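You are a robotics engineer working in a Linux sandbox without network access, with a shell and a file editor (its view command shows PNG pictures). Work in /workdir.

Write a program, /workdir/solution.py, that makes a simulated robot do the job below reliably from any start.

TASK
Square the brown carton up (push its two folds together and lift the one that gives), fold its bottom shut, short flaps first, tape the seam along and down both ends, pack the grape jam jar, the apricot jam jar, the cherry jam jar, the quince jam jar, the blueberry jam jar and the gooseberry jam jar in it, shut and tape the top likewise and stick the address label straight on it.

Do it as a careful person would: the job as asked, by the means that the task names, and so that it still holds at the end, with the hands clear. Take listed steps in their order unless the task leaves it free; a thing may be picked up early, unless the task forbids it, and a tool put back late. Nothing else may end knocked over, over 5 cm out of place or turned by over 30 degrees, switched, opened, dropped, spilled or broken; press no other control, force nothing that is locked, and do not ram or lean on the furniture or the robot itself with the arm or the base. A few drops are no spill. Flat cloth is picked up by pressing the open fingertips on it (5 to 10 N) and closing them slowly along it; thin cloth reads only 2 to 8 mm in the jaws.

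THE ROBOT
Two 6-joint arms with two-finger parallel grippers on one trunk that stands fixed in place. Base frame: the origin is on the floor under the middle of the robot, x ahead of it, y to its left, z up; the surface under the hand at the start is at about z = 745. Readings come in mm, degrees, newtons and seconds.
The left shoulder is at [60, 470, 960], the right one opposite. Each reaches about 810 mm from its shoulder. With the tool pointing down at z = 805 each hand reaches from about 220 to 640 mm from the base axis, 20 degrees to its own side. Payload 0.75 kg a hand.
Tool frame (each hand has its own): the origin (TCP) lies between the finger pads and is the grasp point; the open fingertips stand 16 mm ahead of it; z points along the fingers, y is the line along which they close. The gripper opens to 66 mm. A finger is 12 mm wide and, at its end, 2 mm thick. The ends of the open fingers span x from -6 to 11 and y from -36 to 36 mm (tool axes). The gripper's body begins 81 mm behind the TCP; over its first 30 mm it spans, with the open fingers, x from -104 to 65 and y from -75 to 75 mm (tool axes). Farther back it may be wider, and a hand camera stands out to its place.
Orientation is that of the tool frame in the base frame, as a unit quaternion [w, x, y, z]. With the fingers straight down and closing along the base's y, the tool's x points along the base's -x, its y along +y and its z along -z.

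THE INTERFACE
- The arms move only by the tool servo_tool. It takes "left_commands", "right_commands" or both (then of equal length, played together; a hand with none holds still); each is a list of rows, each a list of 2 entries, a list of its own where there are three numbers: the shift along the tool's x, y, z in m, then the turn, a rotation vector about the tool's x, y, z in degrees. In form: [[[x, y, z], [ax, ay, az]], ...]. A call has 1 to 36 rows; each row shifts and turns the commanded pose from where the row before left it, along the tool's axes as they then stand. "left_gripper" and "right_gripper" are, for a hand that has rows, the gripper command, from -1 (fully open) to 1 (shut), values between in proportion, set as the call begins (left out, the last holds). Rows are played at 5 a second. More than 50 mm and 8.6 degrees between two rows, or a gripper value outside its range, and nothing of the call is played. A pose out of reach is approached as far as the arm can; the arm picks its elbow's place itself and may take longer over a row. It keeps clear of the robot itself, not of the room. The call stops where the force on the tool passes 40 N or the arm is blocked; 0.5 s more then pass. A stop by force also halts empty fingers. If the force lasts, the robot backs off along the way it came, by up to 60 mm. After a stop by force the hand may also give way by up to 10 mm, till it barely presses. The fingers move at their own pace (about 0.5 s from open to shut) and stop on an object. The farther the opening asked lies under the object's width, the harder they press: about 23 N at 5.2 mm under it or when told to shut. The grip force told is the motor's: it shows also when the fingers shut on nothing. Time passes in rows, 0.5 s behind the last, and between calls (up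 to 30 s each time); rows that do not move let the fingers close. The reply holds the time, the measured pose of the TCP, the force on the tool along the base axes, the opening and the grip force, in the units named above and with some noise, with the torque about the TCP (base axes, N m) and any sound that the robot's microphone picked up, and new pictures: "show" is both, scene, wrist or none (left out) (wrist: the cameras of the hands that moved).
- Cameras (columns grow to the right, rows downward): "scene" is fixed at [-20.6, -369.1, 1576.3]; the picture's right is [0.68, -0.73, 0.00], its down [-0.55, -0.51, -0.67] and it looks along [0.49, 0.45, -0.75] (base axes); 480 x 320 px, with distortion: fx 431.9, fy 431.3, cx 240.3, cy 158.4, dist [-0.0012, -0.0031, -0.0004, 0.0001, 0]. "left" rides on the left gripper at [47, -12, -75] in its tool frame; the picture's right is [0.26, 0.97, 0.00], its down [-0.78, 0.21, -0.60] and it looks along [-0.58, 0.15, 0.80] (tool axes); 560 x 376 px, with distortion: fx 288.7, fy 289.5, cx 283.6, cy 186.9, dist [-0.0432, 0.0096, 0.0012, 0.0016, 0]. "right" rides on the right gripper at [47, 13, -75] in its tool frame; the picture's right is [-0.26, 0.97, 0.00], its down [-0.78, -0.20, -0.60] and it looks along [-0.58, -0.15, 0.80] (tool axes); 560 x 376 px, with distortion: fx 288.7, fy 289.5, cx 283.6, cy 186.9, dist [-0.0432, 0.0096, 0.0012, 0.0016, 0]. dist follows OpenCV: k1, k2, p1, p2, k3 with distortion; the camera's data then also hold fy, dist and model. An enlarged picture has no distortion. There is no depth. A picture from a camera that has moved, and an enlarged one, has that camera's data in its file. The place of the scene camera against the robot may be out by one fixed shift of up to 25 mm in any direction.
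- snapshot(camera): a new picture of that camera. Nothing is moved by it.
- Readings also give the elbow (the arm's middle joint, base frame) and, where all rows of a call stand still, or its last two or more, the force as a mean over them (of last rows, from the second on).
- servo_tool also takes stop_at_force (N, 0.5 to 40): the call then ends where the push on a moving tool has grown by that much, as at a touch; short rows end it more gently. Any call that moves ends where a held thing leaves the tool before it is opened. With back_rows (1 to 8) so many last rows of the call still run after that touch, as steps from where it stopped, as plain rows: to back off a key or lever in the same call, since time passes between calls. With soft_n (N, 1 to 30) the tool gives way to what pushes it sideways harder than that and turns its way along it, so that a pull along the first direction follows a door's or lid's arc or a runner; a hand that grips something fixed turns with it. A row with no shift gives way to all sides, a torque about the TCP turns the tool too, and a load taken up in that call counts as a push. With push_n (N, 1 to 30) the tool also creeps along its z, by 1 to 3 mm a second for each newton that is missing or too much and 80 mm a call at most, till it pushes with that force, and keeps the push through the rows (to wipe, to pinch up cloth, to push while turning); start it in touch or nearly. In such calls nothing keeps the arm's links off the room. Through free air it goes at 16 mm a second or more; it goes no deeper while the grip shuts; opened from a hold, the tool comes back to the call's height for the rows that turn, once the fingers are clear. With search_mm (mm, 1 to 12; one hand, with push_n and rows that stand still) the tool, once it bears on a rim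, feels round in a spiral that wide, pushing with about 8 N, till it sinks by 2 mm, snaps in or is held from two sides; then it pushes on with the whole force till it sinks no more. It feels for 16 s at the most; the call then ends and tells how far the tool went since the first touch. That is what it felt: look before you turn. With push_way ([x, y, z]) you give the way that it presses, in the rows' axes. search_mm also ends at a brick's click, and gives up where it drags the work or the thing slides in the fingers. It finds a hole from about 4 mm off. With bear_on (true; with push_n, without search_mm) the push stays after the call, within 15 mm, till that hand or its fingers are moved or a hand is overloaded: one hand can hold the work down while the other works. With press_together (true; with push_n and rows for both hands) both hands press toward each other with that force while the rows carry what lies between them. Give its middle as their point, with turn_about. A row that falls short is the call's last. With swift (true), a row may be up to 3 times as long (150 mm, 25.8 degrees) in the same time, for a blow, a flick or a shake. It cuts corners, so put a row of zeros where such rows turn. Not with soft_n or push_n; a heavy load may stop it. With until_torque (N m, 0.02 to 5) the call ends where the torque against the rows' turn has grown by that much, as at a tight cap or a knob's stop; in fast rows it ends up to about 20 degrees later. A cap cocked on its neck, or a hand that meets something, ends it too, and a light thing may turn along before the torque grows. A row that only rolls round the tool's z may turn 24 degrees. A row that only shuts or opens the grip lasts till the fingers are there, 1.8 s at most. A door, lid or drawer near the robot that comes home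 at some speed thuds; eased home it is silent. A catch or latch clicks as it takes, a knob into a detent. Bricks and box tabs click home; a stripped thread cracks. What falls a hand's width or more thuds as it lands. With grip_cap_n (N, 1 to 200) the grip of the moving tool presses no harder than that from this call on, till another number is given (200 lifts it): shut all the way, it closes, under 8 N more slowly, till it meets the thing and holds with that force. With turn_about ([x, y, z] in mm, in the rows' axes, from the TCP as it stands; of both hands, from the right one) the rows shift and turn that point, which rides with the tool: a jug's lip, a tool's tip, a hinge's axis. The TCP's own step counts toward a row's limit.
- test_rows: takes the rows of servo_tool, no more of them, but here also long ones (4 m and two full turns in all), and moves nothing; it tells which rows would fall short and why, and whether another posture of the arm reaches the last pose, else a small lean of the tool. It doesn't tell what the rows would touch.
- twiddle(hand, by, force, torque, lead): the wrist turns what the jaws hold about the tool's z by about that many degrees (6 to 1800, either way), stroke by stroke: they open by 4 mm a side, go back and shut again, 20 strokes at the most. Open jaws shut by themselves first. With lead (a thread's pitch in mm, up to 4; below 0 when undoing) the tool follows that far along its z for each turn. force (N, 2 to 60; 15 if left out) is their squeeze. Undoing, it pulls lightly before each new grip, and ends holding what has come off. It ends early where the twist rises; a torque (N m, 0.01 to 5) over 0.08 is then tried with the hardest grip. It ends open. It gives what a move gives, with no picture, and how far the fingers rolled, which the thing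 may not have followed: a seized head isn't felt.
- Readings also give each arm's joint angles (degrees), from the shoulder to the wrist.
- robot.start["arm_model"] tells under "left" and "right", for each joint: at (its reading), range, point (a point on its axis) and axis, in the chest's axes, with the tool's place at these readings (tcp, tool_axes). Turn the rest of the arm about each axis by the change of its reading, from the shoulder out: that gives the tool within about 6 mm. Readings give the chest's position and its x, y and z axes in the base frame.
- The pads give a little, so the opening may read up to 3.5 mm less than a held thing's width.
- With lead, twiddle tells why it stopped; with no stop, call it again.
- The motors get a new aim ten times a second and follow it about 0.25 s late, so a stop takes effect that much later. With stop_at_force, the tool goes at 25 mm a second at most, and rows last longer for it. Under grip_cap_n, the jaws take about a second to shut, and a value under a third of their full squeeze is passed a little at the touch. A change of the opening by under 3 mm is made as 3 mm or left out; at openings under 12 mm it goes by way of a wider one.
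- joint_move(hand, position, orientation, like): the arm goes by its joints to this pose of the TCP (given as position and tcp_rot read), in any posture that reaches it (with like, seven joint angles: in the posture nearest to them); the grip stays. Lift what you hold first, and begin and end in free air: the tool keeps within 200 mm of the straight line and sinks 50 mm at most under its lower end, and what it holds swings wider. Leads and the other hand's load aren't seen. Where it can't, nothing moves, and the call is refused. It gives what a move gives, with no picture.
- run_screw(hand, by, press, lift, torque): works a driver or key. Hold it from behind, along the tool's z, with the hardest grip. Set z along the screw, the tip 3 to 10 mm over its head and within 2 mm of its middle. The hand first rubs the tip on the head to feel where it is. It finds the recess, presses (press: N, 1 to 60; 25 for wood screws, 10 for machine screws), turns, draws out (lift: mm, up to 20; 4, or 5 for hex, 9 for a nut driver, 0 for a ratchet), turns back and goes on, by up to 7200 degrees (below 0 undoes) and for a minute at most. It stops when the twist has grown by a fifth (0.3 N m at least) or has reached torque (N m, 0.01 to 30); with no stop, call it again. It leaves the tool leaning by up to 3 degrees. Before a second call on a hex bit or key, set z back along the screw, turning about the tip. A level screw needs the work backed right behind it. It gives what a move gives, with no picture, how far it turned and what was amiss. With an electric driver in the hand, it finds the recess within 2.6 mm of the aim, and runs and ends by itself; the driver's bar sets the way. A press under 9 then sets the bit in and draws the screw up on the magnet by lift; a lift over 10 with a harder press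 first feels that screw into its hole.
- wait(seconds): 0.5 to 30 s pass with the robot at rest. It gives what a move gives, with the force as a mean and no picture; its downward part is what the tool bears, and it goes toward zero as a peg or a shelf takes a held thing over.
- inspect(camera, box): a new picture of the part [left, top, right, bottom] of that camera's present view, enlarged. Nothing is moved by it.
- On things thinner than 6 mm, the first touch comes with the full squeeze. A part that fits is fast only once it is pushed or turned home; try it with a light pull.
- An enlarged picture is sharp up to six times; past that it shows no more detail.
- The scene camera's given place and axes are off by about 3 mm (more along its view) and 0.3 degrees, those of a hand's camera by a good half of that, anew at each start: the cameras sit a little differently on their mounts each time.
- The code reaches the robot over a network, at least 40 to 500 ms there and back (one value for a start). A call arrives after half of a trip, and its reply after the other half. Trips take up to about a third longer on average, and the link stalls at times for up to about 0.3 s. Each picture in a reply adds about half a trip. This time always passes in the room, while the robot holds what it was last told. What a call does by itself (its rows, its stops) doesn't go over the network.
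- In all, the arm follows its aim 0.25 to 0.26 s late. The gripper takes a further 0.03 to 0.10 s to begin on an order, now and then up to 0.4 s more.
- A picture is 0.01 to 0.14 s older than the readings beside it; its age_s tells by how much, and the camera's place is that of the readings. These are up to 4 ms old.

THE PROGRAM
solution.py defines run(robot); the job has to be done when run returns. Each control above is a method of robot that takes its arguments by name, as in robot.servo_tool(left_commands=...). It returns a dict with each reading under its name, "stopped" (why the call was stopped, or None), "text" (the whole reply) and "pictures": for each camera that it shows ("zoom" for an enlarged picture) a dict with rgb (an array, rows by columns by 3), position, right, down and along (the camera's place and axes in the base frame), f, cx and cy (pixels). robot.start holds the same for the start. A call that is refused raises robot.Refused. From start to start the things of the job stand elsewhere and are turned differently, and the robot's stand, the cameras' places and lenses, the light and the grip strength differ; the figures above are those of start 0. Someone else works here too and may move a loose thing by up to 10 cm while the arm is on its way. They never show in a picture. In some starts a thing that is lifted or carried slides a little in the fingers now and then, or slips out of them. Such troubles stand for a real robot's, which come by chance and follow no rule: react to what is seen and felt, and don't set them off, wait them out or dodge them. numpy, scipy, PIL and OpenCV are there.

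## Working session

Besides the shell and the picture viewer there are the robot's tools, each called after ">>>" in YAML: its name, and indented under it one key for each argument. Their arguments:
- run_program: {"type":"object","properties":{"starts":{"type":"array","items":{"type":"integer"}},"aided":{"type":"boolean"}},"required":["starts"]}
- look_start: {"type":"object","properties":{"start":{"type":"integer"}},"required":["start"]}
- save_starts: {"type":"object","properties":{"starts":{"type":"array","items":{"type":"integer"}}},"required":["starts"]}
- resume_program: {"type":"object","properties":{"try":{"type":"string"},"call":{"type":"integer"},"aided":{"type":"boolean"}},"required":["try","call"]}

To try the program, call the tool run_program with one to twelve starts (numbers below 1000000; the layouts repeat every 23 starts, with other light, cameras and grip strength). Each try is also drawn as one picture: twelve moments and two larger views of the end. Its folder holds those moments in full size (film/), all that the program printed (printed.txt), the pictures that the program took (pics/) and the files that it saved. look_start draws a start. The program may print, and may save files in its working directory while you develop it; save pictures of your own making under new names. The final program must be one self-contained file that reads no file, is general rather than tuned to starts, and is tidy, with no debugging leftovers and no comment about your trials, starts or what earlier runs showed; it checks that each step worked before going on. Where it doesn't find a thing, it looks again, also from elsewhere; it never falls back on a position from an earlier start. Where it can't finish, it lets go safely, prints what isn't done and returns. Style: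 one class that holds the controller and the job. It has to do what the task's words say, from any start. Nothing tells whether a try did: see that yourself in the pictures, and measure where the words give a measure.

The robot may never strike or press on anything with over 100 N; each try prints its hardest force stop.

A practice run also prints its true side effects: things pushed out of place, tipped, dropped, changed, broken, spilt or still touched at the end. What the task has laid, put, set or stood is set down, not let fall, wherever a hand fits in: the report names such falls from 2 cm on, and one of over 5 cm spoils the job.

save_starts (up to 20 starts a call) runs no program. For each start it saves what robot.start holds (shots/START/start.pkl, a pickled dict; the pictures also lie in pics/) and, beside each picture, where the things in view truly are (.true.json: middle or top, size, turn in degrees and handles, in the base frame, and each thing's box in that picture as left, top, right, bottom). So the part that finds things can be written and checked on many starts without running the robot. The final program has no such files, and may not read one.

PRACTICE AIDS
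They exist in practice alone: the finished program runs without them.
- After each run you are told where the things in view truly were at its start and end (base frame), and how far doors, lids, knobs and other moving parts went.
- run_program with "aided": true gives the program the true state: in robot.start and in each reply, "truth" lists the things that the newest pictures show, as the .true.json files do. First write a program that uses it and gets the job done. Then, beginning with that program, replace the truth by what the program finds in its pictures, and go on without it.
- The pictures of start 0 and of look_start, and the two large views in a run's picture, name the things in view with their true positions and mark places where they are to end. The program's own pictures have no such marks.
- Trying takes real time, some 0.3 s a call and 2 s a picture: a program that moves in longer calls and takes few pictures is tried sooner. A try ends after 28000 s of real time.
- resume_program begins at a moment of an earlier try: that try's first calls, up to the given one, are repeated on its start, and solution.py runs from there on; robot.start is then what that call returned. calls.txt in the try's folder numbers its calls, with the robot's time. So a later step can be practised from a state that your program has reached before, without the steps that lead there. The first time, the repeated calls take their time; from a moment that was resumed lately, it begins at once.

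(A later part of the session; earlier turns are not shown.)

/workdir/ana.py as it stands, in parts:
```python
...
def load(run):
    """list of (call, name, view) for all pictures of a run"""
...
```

```bash
cd /workdir && ls && cat core.py
```

```text
__pycache__
ana.py
bot.py
cal.pkl
cal1.py
cal2.py
cal3.py
cal4.py
cal5.py
cal6.py
cal7.py
core.py
dev.py
e1.py
e2.py
e3.py
e4.py
e5.py
e6.py
e7.py
e8.py
gun.py
kin.py
lay.py
mk.sh
mont.py
mosaic.py
pics
runs
savecal.py
shots
show.sh
solution.py
start0
v
"""Set up a flat carton, pack six jam jars in it, tape it shut and label it."""
import cv2
import numpy as np
from scipy.optimize import least_squares
from scipy.spatial.transform import Rotation

HANDS = ("left", "right")
EX, EY, EZ = np.eye(3)
TABLE = 745.0

# The arm: its six joints leave out the third reading, which never moves.
SIDE = {"left": -1, "right": 1}
SHOULDER = {"left": np.array([60, 470, 960.0]), "right": np.array([60, -470, 960.0])}
LIMITS = np.array([[-175, 175], [-104, 70], [2, 178], [-175, 175], [-105, 126], [-175, 175.0]])
UPPER_ARM, FOREARM, HAND, ELBOW_BEND = 305.94, 300.0, 199.7, 11.31
FRICTION = np.array([0.27, 0.62, 0.45, 0.1, 0.13, 0.3])
SAG = np.array([0, 1.66, 1.42, 5, 4, 10])


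def vec(*a):
    return np.array(a, float)


def unit(v):
    return np.asarray(v, float) / np.linalg.norm(v)


def rot(axis, degrees):
    return Rotation.from_rotvec(np.asarray(axis, float) * degrees, degrees=True).as_matrix()


def rotvec(R):
    return Rotation.from_matrix(R).as_rotvec(degrees=True)


def wrap(degrees):
    return (degrees + 180) % 360 - 180


def frame(z, x=None, y=None):
    """Axes with the given z, and x or y as near as may be to the one given."""
    z = unit(z)
    if x is None:
        x = np.cross(y, z)
    x = unit(x - z * (z @ x))
    return np.c_[x, np.cross(z, x), z]


def down(yaw=0.0, pitch=0.0, roll=0.0):
    """Tool axes with the fingers down; a negative pitch leans them toward the yaw's way."""
    return rot(EZ, yaw) @ rot(EY, pitch) @ rot(EX, roll) @ np.diag([-1.0, 1, -1])


def chain(hand, q):
    """Elbow, wrist, tool axes and joint axes at these joint angles."""
    s = SIDE[hand]
    R1 = rot(EZ, s * q[0])
    R3 = R1 @ rot(EY, q[1] + q[2])
    R4 = R3 @ rot(EZ, s * q[3])
    R = R4 @ rot(EY, q[4]) @ rot(EZ, s * q[5])
    elbow = SHOULDER[hand] + R1 @ rot(EY, q[1] + ELBOW_BEND) @ EZ * UPPER_ARM
    axes = np.array([s * EZ, R1[:, 1], R1[:, 1], s * R3[:, 2], R4[:, 1], s * R[:, 2]])
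    return elbow, elbow + R3[:, 2] * FOREARM, R, axes


def fk(hand, q):
    _, wrist, R, _ = chain(hand, q)
    return wrist + R[:, 2] * HAND, R


def ik(hand, p, R, near=None, flip=0):
    """Joint angles for a pose: those nearest to `near`, else with the given wrist flip."""
    s = SIDE[hand]
    w = p - R[:, 2] * HAND - SHOULDER[hand]
    d = np.linalg.norm(w)
    if not 60 < d < UPPER_ARM + FOREARM - 1:
        return None
    q1 = np.degrees(np.arctan2(w[1], w[0]))
    lift = np.degrees(np.arccos((UPPER_ARM**2 + d * d - FOREARM**2) / (2 * UPPER_ARM * d)))
    bend = np.degrees(np.arccos((UPPER_ARM**2 + FOREARM**2 - d * d) / (2 * UPPER_ARM * FOREARM)))
    q2 = np.degrees(np.arctan2(np.hypot(w[0], w[1]), w[2])) - lift - ELBOW_BEND
    q3 = 180 - bend + ELBOW_BEND
    M = (rot(EZ, q1) @ rot(EY, q2 + q3)).T @ R
    q4, q6 = np.degrees([np.arctan2(M[1, 2], M[0, 2]), np.arctan2(M[2, 1], -M[2, 0])])
    q5 = np.degrees(np.arccos(np.clip(M[2, 2], -1, 1)))
    both = [vec(s * q1, q2, q3, s * q4, q5, s * q6),
            vec(s * q1, q2, q3, s * wrap(q4 + 180), -q5, s * wrap(q6 + 180))]
    if near is None:
        return both[flip]
    return min((near + wrap(q - near) for q in both), key=lambda q: abs(q - near).sum())


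def margin(q):
    """Degrees left to the nearest joint limit."""
    return -999.0 if q is None else min((q - LIMITS[:, 0]).min(), (LIMITS[:, 1] - q).min())


def sag(hand, q):
    """Degrees by which gravity pulls each joint off its command."""
    elbow, wrist, R, axes = chain(hand, q)
    shoulder = SHOULDER[hand]
    masses = [((shoulder + elbow) / 2, 0.3), ((elbow + wrist) / 2, 0.6), (wrist + R @ vec(-12, 0, 70), 1.0)]
    out = np.zeros(6)
    for j, (point, first) in enumerate(zip([shoulder] * 2 + [elbow] + [wrist] * 3, (0, 0, 1, 2, 2, 2))):
        out[j] = sum(m * (c - point) for c, m in masses[first:]) @ np.cross(-EZ, axes[j])
    return SAG * out / 1000


def project(view, points):
    """Pixels of base-frame points in a view; points behind the camera land far outside."""
    X = (np.asarray(points, float) - view["C"]) @ view["R"]
    z = np.maximum(X[..., 2], 1e-3)
    x, y = np.clip(X[..., 0] / z, -2, 2), np.clip(X[..., 1] / z, -2, 2)
    k1, k2, p1, p2, _ = view["dist"]
    r2 = x * x + y * y
    g = 1 + k1 * r2 + k2 * r2 * r2
    return np.stack([view["cx"] + view["f"] * (x * g + 2 * p1 * x * y + p2 * (r2 + 2 * x * x)),
                     view["cy"] + view["fy"] * (y * g + p1 * (r2 + 2 * y * y) + 2 * p2 * x * y)], -1)


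def sample(image, pixels, nearest=False):
    """The image's values at an array of pixels; zero outside."""
    u = np.asarray(pixels, np.float32)
    flat = u if u.ndim == 3 else u.reshape(1, -1, 2)
    out = cv2.remap(image, flat[..., 0], flat[..., 1], cv2.INTER_NEAREST if nearest else cv2.INTER_LINEAR)
    return out.reshape(u.shape[:-1] + image.shape[2:])


class Packer:
    """The controller of both arms, the camera work and the job."""

    def __init__(self, robot):
        self.robot = robot
        self.last = robot.start
        self.offset = {h: np.zeros(6) for h in HANDS}
        self.mount = {h: np.zeros(6) for h in HANDS}
        self.trim = {h: np.zeros(6) for h in HANDS}
        self.command, self.q, self.slack = {}, {}, {}
        for hand in HANDS:
            self.resync(hand)

    # ------------------------------------------------------------------ arm control

    def call(self, tool, **arguments):
        reply = getattr(self.robot, tool)(**arguments)
        if "left_position" in reply:
            self.last = reply
        return reply

    def read_joints(self, hand):
        return np.delete(np.array(self.last[hand + "_joint angles"], float), 2)

    def read_pose(self, hand):
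        w, x, y, z = self.last[hand + "_tcp_rot"]
        return vec(*self.last[hand + "_position"]), Rotation.from_quat([x, y, z, w]).as_matrix()

    def measured(self, hand):
        """Where the tool truly is."""
        return fk(hand, self.read_joints(hand) + self.offset[hand])

    def aim(self, hand):
        """Where the tool was last meant to be."""
        return fk(hand, self.q[hand])

    def resync(self, hand):
        """Take the present pose as the commanded one, as the robot does after a stop."""
        self.command[hand] = self.read_pose(hand)
        self.q[hand] = self.read_joints(hand) + self.offset[hand]
        self.slack[hand] = np.zeros(6)

    def motor_pose(self, hand, q, slack):
        """The pose to command so that the soft joints come to q against gravity and friction."""
        return fk(hand, q - self.offset[hand] - sag(hand, q) + FRICTION * slack + self.trim[hand])

    def line(self, start, waypoints, step=30.0, turn=6.0, about=(0, 0, 0)):
        """Poses along straight legs, on which the tool point `about` moves evenly."""
        (p0, R0), poses = start, []
        for p, R in waypoints:
            R = R0 if R is None else R
            v, a, b = rotvec(R0.T @ R), p0 + R0 @ about, p + R @ about
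            n = int(np.ceil(max(1, np.linalg.norm(p - p0) / step, np.linalg.norm(v) / turn)))
            for t in np.arange(1, n + 1) / n:
                Rt = R0 @ rot(v, t)
                poses.append((a + (b - a) * t - Rt @ about, Rt))
            p0, R0 = p, R
        return poses

    def track(self, hand, poses, q):
        """Joint angles along the poses, going on from q; None if one is out of reach."""
        out = []
        for p, R in poses:
            q = ik(hand, p, R, q)
            if q is None or margin(q - self.offset[hand]) < 1.5:
                return None
            out.append(q)
        return out

    def play(self, paths, grips=None, rest=2, show="none", **options):
        """Move the hands through their lists of poses together, and let them come to rest."""
        count = max(len(poses) for poses in paths.values())
        plans = {}
        for hand, poses in paths.items():
            angles = self.track(hand, poses, self.q[hand])
            if angles is None:
                raise RuntimeError(f"the {hand} hand can't reach its place")
            angles = [self.q[hand]] + angles
            angles += angles[-1:] * (count + rest - len(poses))
            slack, plans[hand] = self.slack[hand], []
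            for before, q in zip(angles, angles[1:]):
                slack = np.clip(slack + (q - before) / 0.15, -1, 1)
                plans[hand].append((q, slack))
            if rest:
                plans[hand].append((angles[-1], np.zeros(6)))
        total = len(plans[hand])
        for first in range(0, total, 36):
            arguments = dict(options, show=show if first + 36 >= total else "none")
            for hand, plan in plans.items():
                rows = []
                for self.q[hand], self.slack[hand] in plan[first:first + 36]:
                    (p0, R0), (p, R) = self.command[hand], self.motor_pose(hand, self.q[hand], self.slack[hand])
                    rows.append([(R0.T @ (p - p0) / 1000).tolist(), rotvec(R0.T @ R).tolist()])
                    self.command[hand] = p, R
                arguments[hand + "_commands"] = rows
                if grips and hand in grips:
                    arguments[hand + "_gripper"] = float(1 - np.clip(grips[hand], 0, 66) / 33)
            reply = self.call("servo_tool", **arguments)
            if reply["stopped"]:
                for hand in paths:
                    self.resync(hand)
                break
        return reply

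    def move(self, hand, *waypoints, step=30.0, turn=6.0, about=(0, 0, 0), grip=None, **options):
        poses = self.line(self.aim(hand), waypoints, step, turn, about)
        return self.play({hand: poses}, None if grip is None else {hand: grip}, **options)

    def shift(self, hand, by, **options):
        return self.move(hand, (self.aim(hand)[0] + by, None), **options)

    def grip(self, hand, width, **options):
        self.play({hand: [self.aim(hand)] * 2}, {hand: width}, **options)
        return self.last[hand + "_gripper_width"]

    def settle(self, hand, within=1.5):
        """Trim away what is left between the aim and the measured pose."""
        for _ in range(2):
            if np.linalg.norm(self.measured(hand)[0] - self.aim(hand)[0]) < within:
                return
            error = self.q[hand] - self.read_joints(hand) - self.offset[hand]
            self.trim[hand] = self.trim[hand] + 0.7 * error
            self.slack[hand] = np.clip(error / 0.2, -1, 1)
            self.play({hand: [self.aim(hand)]})

    def swing(self, hand, p, R, flip=None):
        """Go to a pose through free air by the joints, changing the posture if need be."""
        choices = [ik(hand, p, R, flip=f) for f in ((0, 1) if flip is None else (flip,))]
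        q = max(choices, key=lambda q: -999 if q is None else min(margin(q), 15) - 0.02 * abs(q - self.q[hand]).sum())
        if q is None or margin(q - self.offset[hand]) < 1.5:
            raise RuntimeError(f"the {hand} hand can't reach its place")
        self.trim[hand] = np.zeros(6)
        position, axes = self.motor_pose(hand, q, 0)
        x, y, z, w = Rotation.from_matrix(axes).as_quat().tolist()
        reply = self.call("joint_move", hand=hand, position=position.tolist(), orientation=[w, x, y, z],
                          like=np.insert(q - self.offset[hand], 2, 0).tolist())
        self.command[hand], self.q[hand], self.slack[hand] = (position, axes), q, np.zeros(6)
        if reply["stopped"]:
            self.resync(hand)
        return reply

    # ------------------------------------------------------------------ cameras

    def view(self, picture, hand=None):
        """A picture with its camera's data; a hand's camera is put where it truly is."""
        axes = np.array([picture["right"], picture["down"], picture["along"]], float).T
        view = {"rgb": picture["rgb"], "hand": hand, "f": picture["f"], "fy": picture.get("fy", picture["f"]),
                "cx": picture["cx"], "cy": picture["cy"], "dist": picture.get("dist", (0,) * 5),
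                "C": vec(*picture["position"]), "R": Rotation.from_matrix(axes).as_matrix()}
        if hand:
            p, R = self.read_pose(hand)
            view["q"] = ik(hand, p, R, self.read_joints(hand))
            view["in_tool"] = (view["C"] - p) @ R, R.T @ view["R"]
            view["clear"] = self.clear_of_fingers(view["rgb"])
            view["C"], view["R"] = self.camera_pose(view, self.offset[hand], self.mount[hand])
        return view

    def camera_pose(self, view, offset, mount):
        p, R = fk(view["hand"], view["q"] + offset)
        place, axes = view["in_tool"]
        return p + R @ (place + mount[:3]), R @ rot(mount[3:], 1) @ axes

    def clear_of_fingers(self, rgb):
        """Mask of a hand's picture without the large black shapes at its lower rim."""
        level = cv2.GaussianBlur(rgb.max(2), (0, 0), 1.5)
        dark = (level < 0.27 * np.percentile(level, 85)).astype(np.uint8)
        dark = cv2.morphologyEx(dark, cv2.MORPH_OPEN, np.ones((5, 5)))
        _, parts = cv2.connectedComponents(dark)
        rim = np.r_[parts[-1], parts[110:, 0], parts[110:, -1]]
        fingers = np.isin(parts, rim[rim > 0]).astype(np.uint8)
        return cv2.erode(1 - fingers, np.ones((7, 7)), borderValue=0)

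    # ------------------------------------------------------------------ survey and calibration

    def survey(self):
        """Pictures of the whole table from both hands, in varied postures."""
        stations = [(330, 440, 1090, 0, 0), (470, 480, 1090, -45, 8), (400, 400, 1100, -100, 5),
                    (300, 330, 1060, -10, -12), (400, 260, 1080, 35, 12), (330, 190, 1050, 95, 0),
                    (370, 170, 1010, 125, 12), (300, 230, 1090, 60, -10)]
        views = [self.view(self.robot.start["pictures"][h], h) for h in HANDS]
        for k, (x, y, z, yaw, pitch) in enumerate(stations):
            paths = {}
            for hand, s in SIDE.items():
                pose = vec(x, -s * y, z), down(s * yaw, pitch)
                paths[hand] = self.line(self.aim(hand), [pose], 36, 6.5)
            reply = self.play(paths, {h: 66 for h in HANDS}, show="wrist")
            views += [self.view(reply["pictures"][h], h) for h in HANDS]
        return views

    def table_features(self, view):
        """SIFT features of the view laid flat on the table: places, rays and descriptors."""
        cell, height = 1.25, TABLE + 5
        x, y = np.meshgrid(np.arange(170, 900, cell), np.arange(-750, 750, cell))
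        plane = np.stack([x, y, np.full_like(x, height)], -1)
        pixels = project(view, plane)
        flat = sample(cv2.cvtColor(view["rgb"], cv2.COLOR_RGB2GRAY), pixels)
        mask = sample(cv2.erode(view["clear"], np.ones((7, 7))), pixels, nearest=True)
        mask[np.linalg.norm(plane - view["C"], axis=-1) > 2.0 * (view["C"][2] - TABLE)] = 0
        sift = cv2.SIFT_create(contrastThreshold=0.01, edgeThreshold=12)
        keys = {(round(k.pt[0]), round(k.pt[1])): k for k in sift.detect(flat, mask) if k.size > 3}
        for key in keys.values():
            key.angle = 0
        keys, descriptors = sift.compute(flat, list(keys.values()))
        if len(keys) < 10:
            return None
        places = np.array([[170 + k.pt[0] * cell, -750 + k.pt[1] * cell, height] for k in keys])
        return places, (places - view["C"]) @ view["R"], np.sqrt(descriptors / descriptors.sum(1, keepdims=True))

    def match_features(self, one, other):
        distance = np.sqrt(np.maximum(2 - 2 * one[2] @ other[2].T, 0))
        distance[np.linalg.norm(one[0][:, None] - other[0], axis=2) > 95] = 2
        best, two = distance.argmin(1), np.partition(distance, 1, axis=1)
        mutual = distance.argmin(0)[best] == np.arange(len(best))
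        i = np.flatnonzero(mutual & (two[:, 0] < np.minimum(0.85 * two[:, 1], 0.55)))
        if len(i) >= 10:
            _, inliers = cv2.findHomography(one[0][i, :2], other[0][best[i], :2], cv2.RANSAC, 2.5)
            if inliers is not None and inliers.sum() >= 10:
                i = i[inliers[:, 0] > 0][:80]
                return one[1][i], other[1][best[i]]
        return None

    def calibrate(self, views):
        """Find the joints' zero errors and the cameras' seats that make all views agree on the table."""
        features = [self.table_features(v) for v in views]
        pairs, rays = [], []
        for a in range(len(views)):
            for b in range(a):
                found = features[a] and features[b] and self.match_features(features[a], features[b])
                if found:
                    pairs += [(a, b)] * len(found[0])
                    rays.append(np.stack(found, 1))
        if len(pairs) < 200:
            return False
        pairs, rays = np.array(pairs), np.concatenate(rays)
        spread = np.tile([1.5, 0.4, 0.4, 3, 3, 3, 1.7, 1.7, 1.7, 0.17, 0.17, 0.17], 2)

        def misfit(x):
            x = dict(zip(HANDS, x.reshape(2, 2, 6)))
            C, R = (np.array(a)[pairs] for a in zip(*[self.camera_pose(v, *x[v["hand"]]) for v in views]))
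            ways = np.einsum("nkij,nkj->nki", R, rays)
            ways /= -ways[..., 2:]
            gap, parallax = (a[:, 0, :2] - a[:, 1, :2] for a in (C + ways * (C[..., 2:] - TABLE), ways))
            size = np.linalg.norm(parallax, axis=1) + 1e-6
            across = (gap[:, 0] * parallax[:, 1] - gap[:, 1] * parallax[:, 0]) / size
            along = (gap * parallax).sum(1) / size
            on_carton = along - 11.5 * size
            return np.r_[across, np.where(abs(on_carton) < 0.5 * abs(along), on_carton, along)]

        x = np.ravel([(self.offset[h], self.mount[h]) for h in HANDS])
        for scale in (30, 15, 8, 4, 2, 1.5, 1, 1, 0.8, 0.8, 0.8, 0.8):
            r = misfit(x)
            J = np.array([misfit(x + d) - r for d in np.eye(24) * 1e-3]).T.clip(-0.05, 0.05) / 1e-3
            weight = 0.1 / (scale**2 + r * r)
            x = x - np.linalg.solve(J.T @ (J * weight[:, None]) + np.diag(spread**-2), J.T @ (weight * r) + x / spread**2)
        for hand, (offset, mount) in zip(HANDS, x.reshape(2, 2, 6)):
            self.q[hand] = self.q[hand] + offset - self.offset[hand]
            self.offset[hand], self.mount[hand] = offset, mount
        for view in views:
            view["C"], view["R"] = self.camera_pose(view, self.offset[view["hand"]], self.mount[view["hand"]])
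        self.note("calibrated", len(pairs), np.median(abs(misfit(x))), x.reshape(2, 12).round(2).tolist())
        return np.median(abs(misfit(x))) < 1.2

    def note(self, *words):
        pass
```

```bash
cd /workdir && cat dev.py gun.py e8.py mk.sh show.sh ana.py lay.py
```

```text
import pickle, traceback, copy, time, os, glob
np.set_printoptions(precision=1,suppress=True,linewidth=250)
class Dev(Packer):
    SKIP=('robot','last','f','LOG','ST','n','picked')
    def __init__(s,robot):
        s.f=open('log.txt','w'); s.LOG=[]; s.ST={}; s.n=0; s.T={}
        super().__init__(robot); s.scene=robot.start['pictures'].get('scene'); s.absorb(robot.start)
        if 'RESUME' in globals():
            n,S=pickle.load(open('/workdir/runs/'+RESUME[0]+'/st.pkl','rb'))[RESUME[1]]; s.__dict__.update(S); s.n=n
    def absorb(s,r):
        for t in r.get('truth') or []: s.T[t['name'].replace('brown carton ','')]=t
    def mark(s,name):
        s.ST[name]=(s.n,copy.deepcopy({k:v for k,v in s.__dict__.items() if k not in s.SKIP and not callable(v)})); pickle.dump(s.ST,open('st.pkl','wb')); s.note('MARK',name,'call',s.n)
    def note(s,*a): print(*a,file=s.f,flush=True)
    def call(s,tool,**a):
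        r=super().call(tool,**a); s.n+=1; s.absorb(r)
        s.LOG.append((s.n,tool,{k:v for k,v in a.items() if 'commands' not in k},r,dict(s.q),dict(s.offset),dict(s.mount))); return r
    def rep(s,tag,hands,r,want):
        o=f"{s.n} {tag} t{s.last['t']:.0f}"
        for h in hands:
            p,R=s.measured(h); o+=f" |{h[0]} {p.round()} e{(p-want[h][0]).round()} r{rotvec(R@want[h][1].T).round()} F{np.array(r[h+'_ft_force']).round()} w{r[h+'_gripper_width']:.0f}"
        if r.get('stopped'): o+=' STOP '+r['stopped'][:130]
        for k in r:
            if k not in('text','truth','pictures','stopped','t','arm_model') and not k.startswith(('left_','right_','chest','left joints','right joints','stopped in')): o+=f' [{k}: {r[k]}]'
        o=o.replace('. ',' ').replace('.]',']').replace('-0 ','0 ').replace('-0]','0]')
        while '  ' in o: o=o.replace('  ',' ')
        s.note(o.replace('[ ','['))
    def play(s,paths,*a,**k):
        for h,v in paths.items():
            if s.track(h,v,s.q[h]) is None:
                q=s.q[h]
                for i,(p,R) in enumerate(v):
                    q2=ik(h,p,R,q)
                    if q2 is None or margin(q2-s.offset[h])<1.5: s.note('UNREACH',h,i,len(v),p,q,q2); break
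                    q=q2
        r=super().play(paths,*a,**k); s.rep('play',paths,r,{h:v[-1] if v else s.aim(h) for h,v in paths.items()}); return r
    def swing(s,h,p,R,*a,**k):
        try: r=super().swing(h,p,R,*a,**k)
        except RuntimeError: s.note('UNREACH',h,p,ik(h,p,R),ik(h,p,R,flip=1)); raise
        s.rep('swing',[h],r,{h:(p,R)}); return r
    def state(s,cam='scene',r=None):
        if r is None: r=s.call('snapshot',camera=cam)
        o=''
        for t in sorted(r.get('truth') or [],key=lambda t:t['name']):
            n=t['name'].replace('brown carton ','')
            if 'now' in t: o+=f" {''.join(w[0] for w in n.split()) if n[0]!='b' else 'k'+''.join(w[0] for w in n.split()[1:])}={t['now']:g}"
            elif n in('brown carton','red tape gun','inside') or 'tape' in n: o+=f" {n[-6:]}:{[int(x) for x in t.get('centre',t.get('top'))]} y{t.get('yaw')} t{t.get('tilt')}"
        s.note('   STATE',o); return r
    def zoom(s,P,half,cam='scene',c=None):
        c=c or s.scene
        X=np.array([c['right'],c['down'],c['along']])@(np.array(P,float)-c['position']); u=c['cx']+c['f']*X[0]/X[2]; v=c['cy']+c['f']*X[1]/X[2]; w=c['f']*half/X[2]
        h_,w_=c['rgb'].shape[:2]
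        r=s.call('inspect',camera=cam,box=[int(max(0,u-1.5*w)),int(max(0,v-w)),int(min(w_,u+1.5*w)),int(min(h_,v+w))]); s.state(r=r); return r
    def cached_cal(s,start):
        for h,v in zip(HANDS,pickle.load(open('/workdir/cal.pkl','rb'))[start]):
            s.offset[h],s.mount[h]=v[:6],v[6:]; s.resync(h)
def run(robot):
    b=Dev(robot)
    try: job(b)
    except Exception: b.note(traceback.format_exc()); print('EXC')
    pickle.dump(b.LOG,open('log.pkl','wb'))
def heading(az,el,x=None,y=None): return frame(rot(EZ,az)@rot(EY,el)@EX,x=x,y=y)
def wzoom(b,hand,P,half):
    """enlarged wrist picture round base point P"""
    p,R=b.measured(hand); pic=b.robot.start['pictures'][hand]
    w,x,y,z=b.robot.start[hand+'_tcp_rot']; R0=Rotation.from_quat([x,y,z,w]).as_matrix(); p0=vec(*b.robot.start[hand+'_position'])
    C=p+R@(R0.T@(vec(*pic['position'])-p0)+b.mount[hand][:3]); A=R@R0.T@np.array([pic['right'],pic['down'],pic['along']]).T
    X=(vec(*P)-C)@A; u=pic['cx']+pic['f']*X[0]/X[2]; v=pic['cy']+pic['f']*X[1]/X[2]; w=pic['f']*half/X[2]
    return b.call('inspect',camera=hand,box=[int(max(0,u-1.5*w)),int(max(0,v-w)),int(min(560,u+1.5*w)),int(min(376,v+w))])
def tip(d,P,t,x):
    t=np.radians(t); z=d*np.sin(t)-EZ*np.cos(t); R=frame(z,x=x); return P-16*z,R
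def both(b,l,r,step=30,**k): return b.play({'left':b.line(b.aim('left'),l,step),'right':b.line(b.aim('right'),r,step)},**k)
def cam_at(hand,P,dist,az,el):
    """tool pose with the camera dist from P, looking along azimuth az, el degrees down; P lies 18 deg above the picture's middle"""
    d=rot(EZ,az)@rot(EY,el)@EX
    R=down(az,-(90-el)+20); return vec(*P)-dist*d-R@vec(47,-12*(1 if hand=='left' else -1),-75),R
ROLLER=vec(230,-35,0)
def gun_axes(s,psi):
    X=-np.cos(np.radians(psi))*EZ+np.sin(np.radians(psi))*s; Z=np.cross(EZ,s); return np.c_[X,np.cross(Z,X),Z]
def gstate(b,cam='scene'):
    b.T.pop('red tape gun',0); r=b.call('snapshot',camera=cam); g=b.T.get('red tape gun')
    if g:
        p,R=b.measured('right'); Rg=R@b.gR.T; o=p-Rg@b.gp
        b.note('   GUN handle err',(vec(*g['handles'][0])-o)@Rg,'centre',(vec(*g['centre'])-o)@Rg,g['yaw'],g['tilt'],[ (k,v) for k,v in g.items() if k not in('name','centre','size','yaw','tilt','foot_top_z','handles','box')],[t for t in r['truth'] if 'tape' in t['name'] and 'gun' not in t['name']])
RESUME=('014_start19','a')
def job(b):
    t=b.T['left wall']; Rc=rot(EZ,b.T['inside']['yaw']); ex=Rc[:,0]; c=vec(*t['pivot'])-40*ex; c[2]=745
    A=c-102*ex+1*EZ; B=c+242*ex+8*EZ; W=40
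    def pl(P):
        p,R=tip(-ex,P,15,Rc[:,1]); return p-W/2*R[:,1]*np.sign(R[:,1]@ex),R
    pr=lambda P: tip(ex,P,38,Rc[:,1])
    both(b,[pl(B+12*ex+15*EZ)],[pr(A-12*ex+15*EZ)],grips={'left':W})
    both(b,[pl(B+12*ex),pl(B)],[pr(A-12*ex),pr(A)],4)
    b.state(r=both(b,[pl(B-18*ex+3*EZ)],[pr(A+16*ex)],2))
    def arc(th,over=0,dz=0): return c+(103+140*np.cos(np.radians(th))-over)*ex+(3+140*np.sin(np.radians(th))+dz)*EZ
    b.state(r=both(b,[pl(arc(10,22))],[pr(A+16*ex)],2))
    b.state(r=both(b,[pl(arc(20,20))],[pr(A+14*ex)],4))
    b.state(r=both(b,[pl(arc(30,8))],[pr(A+4*ex)],6))
    b.state(r=both(b,[pl(arc(th,2,-2)) for th in range(35,86,5)],[pr(A+2*ex)],8))
    b.state(r=b.move('left',pl(arc(88,0,-8)),step=3))
    b.move('right',pr(A-30*ex+30*EZ),pr(A-90*ex+150*EZ)); b.state()
    b.mark('b')
    for top in (120,130,140):
        b.state(r=b.move('left',*[pl(arc(th,0,-8)) for th in range(90,top+1,5)],step=15))
        b.state(r=b.move('left',*[pl(arc(th,0,-4)) for th in range(top,top-46,-5)],step=15))
        b.state(r=b.move('left',pl(arc(top-45,-25,25)))); b.zoom(c+[0,0,70],170)
        b.move('left',pl(arc(70,-20,25)),pl(arc(70,-20,0)),pl(arc(88,0,0)),pl(arc(88,0,-8)),step=10)
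#!/bin/sh
cd /workdir; (sed '/^def run(robot)/,$d' core.py; cat dev.py "$@") > solution.py; python3 -m py_compile solution.py
#!/bin/sh
# show.sh [cols] [scale] [glob]
D=$(ls -dt /workdir/runs/* | head -1); echo $D; date +%H:%M; cut -c1-250 $D/log.txt | tail -${N:-60}; python3 /workdir/mont.py /workdir/v/a.png ${1:-3} ${2:-1} $(ls $D/pics/${3:-*zoom}.png | grep -v /000_)
import pickle,sys,glob
from core import *
np.set_printoptions(precision=1,suppress=True,linewidth=200)
class R0: pass
def load(run):
    """list of (call, name, view) for all pictures of a run"""
    out=[]
    for n,tool,a,r,q,off,mount in pickle.load(open(glob.glob(f'/workdir/runs/{run}*')[0]+'/log.pkl','rb')):
        if 'left_position' in r: last=r
        for name,pic in (r.get('pictures') or {}).items():
            hand=a.get('camera') if name=='zoom' else name
            b=Packer.__new__(Packer); b.last=last; b.offset=off; b.mount=mount
            out.append((n,name,b.view(pic,hand if hand in HANDS else None),r))
    return out
def ortho(v,o,ax,ay,xr,yr,s,grid=10):
    x,y=np.meshgrid(np.arange(xr[0],xr[1],1/s),np.arange(yr[1],yr[0],-1/s))
    im=sample(v['rgb'],project(v,o+x[...,None]*ax+y[...,None]*ay))[...,::-1].copy()
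    if grid:
        ov=im.copy()
        for gx in range(int(np.ceil(xr[0]/grid))*grid,int(xr[1]),grid):
            u=int((gx-xr[0])*s); cv2.line(ov,(u,0),(u,im.shape[0]),(255,255,0),1)
            if gx%(2*grid)==0: cv2.putText(im,str(gx),(u+1,10),0,0.35,(255,255,255),1)
        for gy in range(int(np.ceil(yr[0]/grid))*grid,int(yr[1]),grid):
            u=int((yr[1]-gy)*s); cv2.line(ov,(0,u),(im.shape[1],u),(255,255,0),1)
            if gy%(2*grid)==0: cv2.putText(im,str(gy),(1,u-1),0,0.35,(255,255,255),1)
        im=cv2.addWeighted(im,0.75,ov,0.25,0)
    return im
import json,glob,numpy as np,cv2
from core import rot,EZ
def rect(c,yaw,a,b): return np.array([c[:2]+rot(EZ,yaw)[:2,:2]@[i*a/2,j*b/2] for i,j in((1,1),(-1,1),(-1,-1),(1,-1))])
def layout(s):
    T={}
    for f in glob.glob(f'/workdir/shots/{s}/pics/*.true.json'):
        for t in json.load(open(f))['things']: T[t['name']]=t
    l=T['address label']; i=T['brown carton inside']
    J=np.array([T[n+' jam jar']['centre'][:2] for n in 'grape apricot cherry quince blueberry gooseberry'.split() if n+' jam jar' in T])
    u=np.linalg.svd(J-J.mean(0))[2][0]; by=np.degrees(np.arctan2(u[1],u[0]))
    Rl=rot(EZ,l['yaw'])[:2,:2]; Ri=rot(EZ,i['yaw'])[:2,:2]
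    return dict(J=J,board=(J.mean(0),by),feeder=(np.array(l['centre'][:2])+Rl@[0,26],l['yaw']),label=(np.array(l['centre'][:2]),l['yaw']),flat=(np.array(i['top'][:2])+Ri@[70,42],i['yaw']))
if __name__=='__main__':
    im=np.full((4*290,6*270,3),255,np.uint8)
    for s in range(23):
        L=layout(s); o=np.array([s%6*270+135,s//6*290+280])
        px=lambda P:(o+np.c_[-np.atleast_2d(P)[:,1],-np.atleast_2d(P)[:,0]+100]*0.25*1.0*np.array([1,1])).astype(np.int32)
        for k,sz,col in(('board',(270,180),(0,150,200)),('feeder',(120,118),(0,0,0)),('flat',(340,240),(0,80,160)),('label',(76,114),(0,0,255))): cv2.polylines(im,[px(rect(*L[k],*sz))],True,col)
        for j in L['J']: cv2.circle(im,tuple(px(j)[0].tolist()),6,(0,150,0))
        cv2.polylines(im,[px(np.array([[160,-520],[160,520]]))],False,(120,120,120)); cv2.polylines(im,[px(np.array([[400,-520],[400,520]]))],False,(220,220,220)); cv2.polylines(im,[px(np.array([[100,0],[700,0]]))],False,(220,220,220)); cv2.putText(im,str(s),tuple((o+[-120,-140]).tolist()),0,0.6,(0,0,0))
    im=np.vstack([im[k*290+120:k*290+285] for k in range(4)])
    cv2.imwrite('v/b.png',im)
```

View /workdir/start0/pics/000_scene.png

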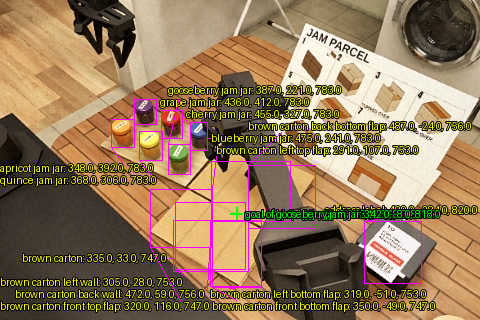

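```bash
cd /workdir && python3 lay.py; cat e5.py; cat e3.py; ls runs; cat shots/19/pics/000_scene.true.json | python3 -c "
import json,sys
d=json.load(sys.stdin)
for k,v in d.items():
    if k!='things': print(k,v)
for t in d['things']: print(t)
"
```

```text
ROLLER=vec(230,-35,0)
def gun_axes(s,psi):
    X=-np.cos(np.radians(psi))*EZ+np.sin(np.radians(psi))*s; Z=np.cross(EZ,s); return np.c_[X,np.cross(Z,X),Z]
def gstate(b,cam='scene'):
    b.T.pop('red tape gun',0); r=b.call('snapshot',camera=cam); g=b.T.get('red tape gun')
    if g:
        p,R=b.measured('right'); Rg=R@b.gR.T; o=p-Rg@b.gp
        b.note('   GUN handle err',(vec(*g['handles'][0])-o)@Rg,'centre',(vec(*g['centre'])-o)@Rg,g['yaw'],g['tilt'],[ (k,v) for k,v in g.items() if k not in('name','centre','size','yaw','tilt','foot_top_z','handles','box')],[t for t in r['truth'] if 'tape' in t['name'] and 'gun' not in t['name']])
def job(b):
    b.cached_cal(19)
    G=vec(337,-402,774); Rg=np.eye(3); b.gp=vec(40,0,-4); b.gR=down(0,-30)
    pose=lambda o,Rg:(o+Rg@b.gp,Rg@b.gR)
    at=lambda P,Rg:pose(P-Rg@ROLLER,Rg)
    p,R=pose(G,Rg)
    b.swing('right',p-90*R[:,2],R); b.move('right',(p-40*R[:,2],R),grip=50); b.move('right',(p,R),step=10); gstate(b,'right')
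    b.grip('right',0); gstate(b,'right'); b.mark('g')
    b.shift('right',40*EZ,step=5); gstate(b,'right')
    b.move('right',pose(vec(250,-300,1000),Rg)); gstate(b,'right'); gstate(b)
    s=EY
    b.move('right',at(vec(400,-120,820),gun_axes(s,20)),step=20,turn=4); gstate(b,'right');gstate(b)
    b.swing('left',vec(400,150,800),down(90,0)); b.move('left',(vec(400,150,771),None),step=5)
    b.mark('v')
    b.move('right',at(vec(400,-120,775),gun_axes(s,20)),step=5); b.zoom((400,-100,800),110)
    b.move('right',at(vec(400,-120,762),gun_axes(s,20)),step=2); b.zoom((400,-100,800),110); gstate(b,'right')
    for y in (-100,-70,-40):
        b.move('right',at(vec(400,y,764),gun_axes(s,20)),step=5); b.zoom((400,-100,800),110); gstate(b,'right')
    b.move('right',at(vec(400,-10,800),gun_axes(s,20)),step=5); b.zoom((400,-60,800),110); gstate(b,'right')
    b.mark('l')
def job(b):
    v=b.survey(); t=time.process_time(); ok=b.calibrate(v); b.note(ok,time.process_time()-t)
    pickle.dump((v,b.offset,b.mount,b.T),open('views.pkl','wb'))
003_start7
004_start1
005_start1
006_start9
007_start13
007_start4
008_start13
008_start19
008_start4
009_start19
010_start19
011_start19
012_start19
013_start19
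014_start19
015_start19
016_start19
017_start19
018_start19
019_start19
020_start19
021_start19
022_start19
time_s 0.0
{'name': 'grape jam jar', 'centre': [599.0, 369.0, 783.0], 'size': [50.0, 50.0, 57.0], 'yaw': 124.0, 'tilt': 0, 'foot_top_z': [755.0, 812.0], 'box': [122, 197, 141, 216]}
{'name': 'brown carton inside', 'top': [440.0, -54.0, 818.0], 'size': [188.0, 128.0], 'yaw': 89.0}
{'name': 'apricot jam jar', 'centre': [559.0, 449.0, 783.0], 'size': [50.0, 50.0, 57.0], 'yaw': 102.0, 'tilt': 0, 'foot_top_z': [755.0, 812.0], 'box': [110, 224, 132, 250]}
{'name': 'cherry jam jar', 'centre': [520.0, 330.0, 783.0], 'size': [50.0, 50.0, 57.0], 'yaw': 136.0, 'tilt': 0, 'foot_top_z': [755.0, 812.0], 'box': [152, 214, 170, 226]}
{'name': 'quince jam jar', 'centre': [480.0, 410.0, 783.0], 'size': [50.0, 50.0, 57.0], 'yaw': 111.0, 'tilt': 0, 'foot_top_z': [755.0, 812.0], 'box': [141, 229, 162, 255]}
{'name': 'blueberry jam jar', 'centre': [441.0, 291.0, 783.0], 'size': [50.0, 50.0, 57.0], 'yaw': 116.0, 'tilt': 0, 'foot_top_z': [755.0, 812.0], 'box': [182, 213, 200, 232]}
{'name': 'gooseberry jam jar', 'centre': [401.0, 371.0, 783.0], 'size': [50.0, 50.0, 57.0], 'yaw': 128.0, 'tilt': 0, 'foot_top_z': [755.0, 812.0], 'box': [172, 235, 193, 261]}
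{'name': 'address label', 'centre': [484.0, -235.0, 820.0], 'size': [76.0, 114.0, 0.0], 'yaw': -90.0, 'tilt': 0, 'foot_top_z': [819.0, 821.0]}
{'name': 'brown carton back top flap', 'centre': [317.0, 88.0, 756.0], 'handles': [[289.0, 89.0, 756.0]], 'moves': 'turns', 'axis': [-0.02, -1.0, 0.0], 'pivot': [352.0, 88.0, 756.0], 'now': 0.0, 'shut_open': [90.0, 0.0], 'box': [240, 174, 298, 218]}
{'name': 'brown carton front top flap', 'centre': [314.0, -51.0, 747.0], 'handles': [[287.0, -51.0, 747.0]], 'moves': 'turns', 'axis': [0.02, 1.0, 0.0], 'pivot': [349.0, -52.0, 747.0], 'now': 0.0, 'shut_open': [90.0, 0.0], 'box': [280, 159, 321, 199]}
{'name': 'brown carton back wall', 'centre': [401.0, 87.0, 756.0], 'moves': 'turns', 'axis': [1.0, -0.02, 0.0], 'pivot': [403.0, 187.0, 754.0], 'now': 178.0, 'shut_open': [90.0, 0.0], 'box': [214, 158, 280, 216]}
{'name': 'brown carton left top flap', 'centre': [317.0, -82.0, 753.0], 'handles': [[290.0, -81.0, 753.0]], 'moves': 'turns', 'axis': [-0.02, -1.0, -0.03], 'pivot': [353.0, -82.0, 753.0], 'now': 0.0, 'shut_open': [90.0, 0.0], 'box': [279, 148, 320, 184]}
{'name': 'brown carton left wall', 'centre': [397.0, -83.0, 753.0], 'moves': 'turns', 'axis': [1.0, -0.02, 0.0], 'pivot': [398.0, -13.0, 754.0], 'now': 2.0, 'shut_open': [90.0, 0.0], 'box': [256, 135, 303, 172]}
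{'name': 'brown carton right wall', 'centre': [401.0, 117.0, 749.0], 'moves': 'turns', 'axis': [1.0, -0.02, 0.0], 'pivot': [400.0, 47.0, 748.0], 'now': 2.0, 'shut_open': [90.0, 0.0]}
{'name': 'brown carton back bottom flap', 'centre': [484.0, 85.0, 756.0], 'handles': [[512.0, 117.0, 756.0]], 'moves': 'turns', 'axis': [0.02, 1.0, 0.0], 'pivot': [449.0, 86.0, 756.0], 'now': 0.0, 'shut_open': [90.0, 0.0], 'box': [201, 149, 254, 198]}
{'name': 'brown carton front bottom flap', 'centre': [481.0, -55.0, 747.0], 'handles': [[508.0, -88.0, 747.0]], 'moves': 'turns', 'axis': [-0.02, -1.0, 0.0], 'pivot': [446.0, -54.0, 747.0], 'now': 0.0, 'shut_open': [90.0, 0.0], 'box': [238, 130, 258, 158]}
```

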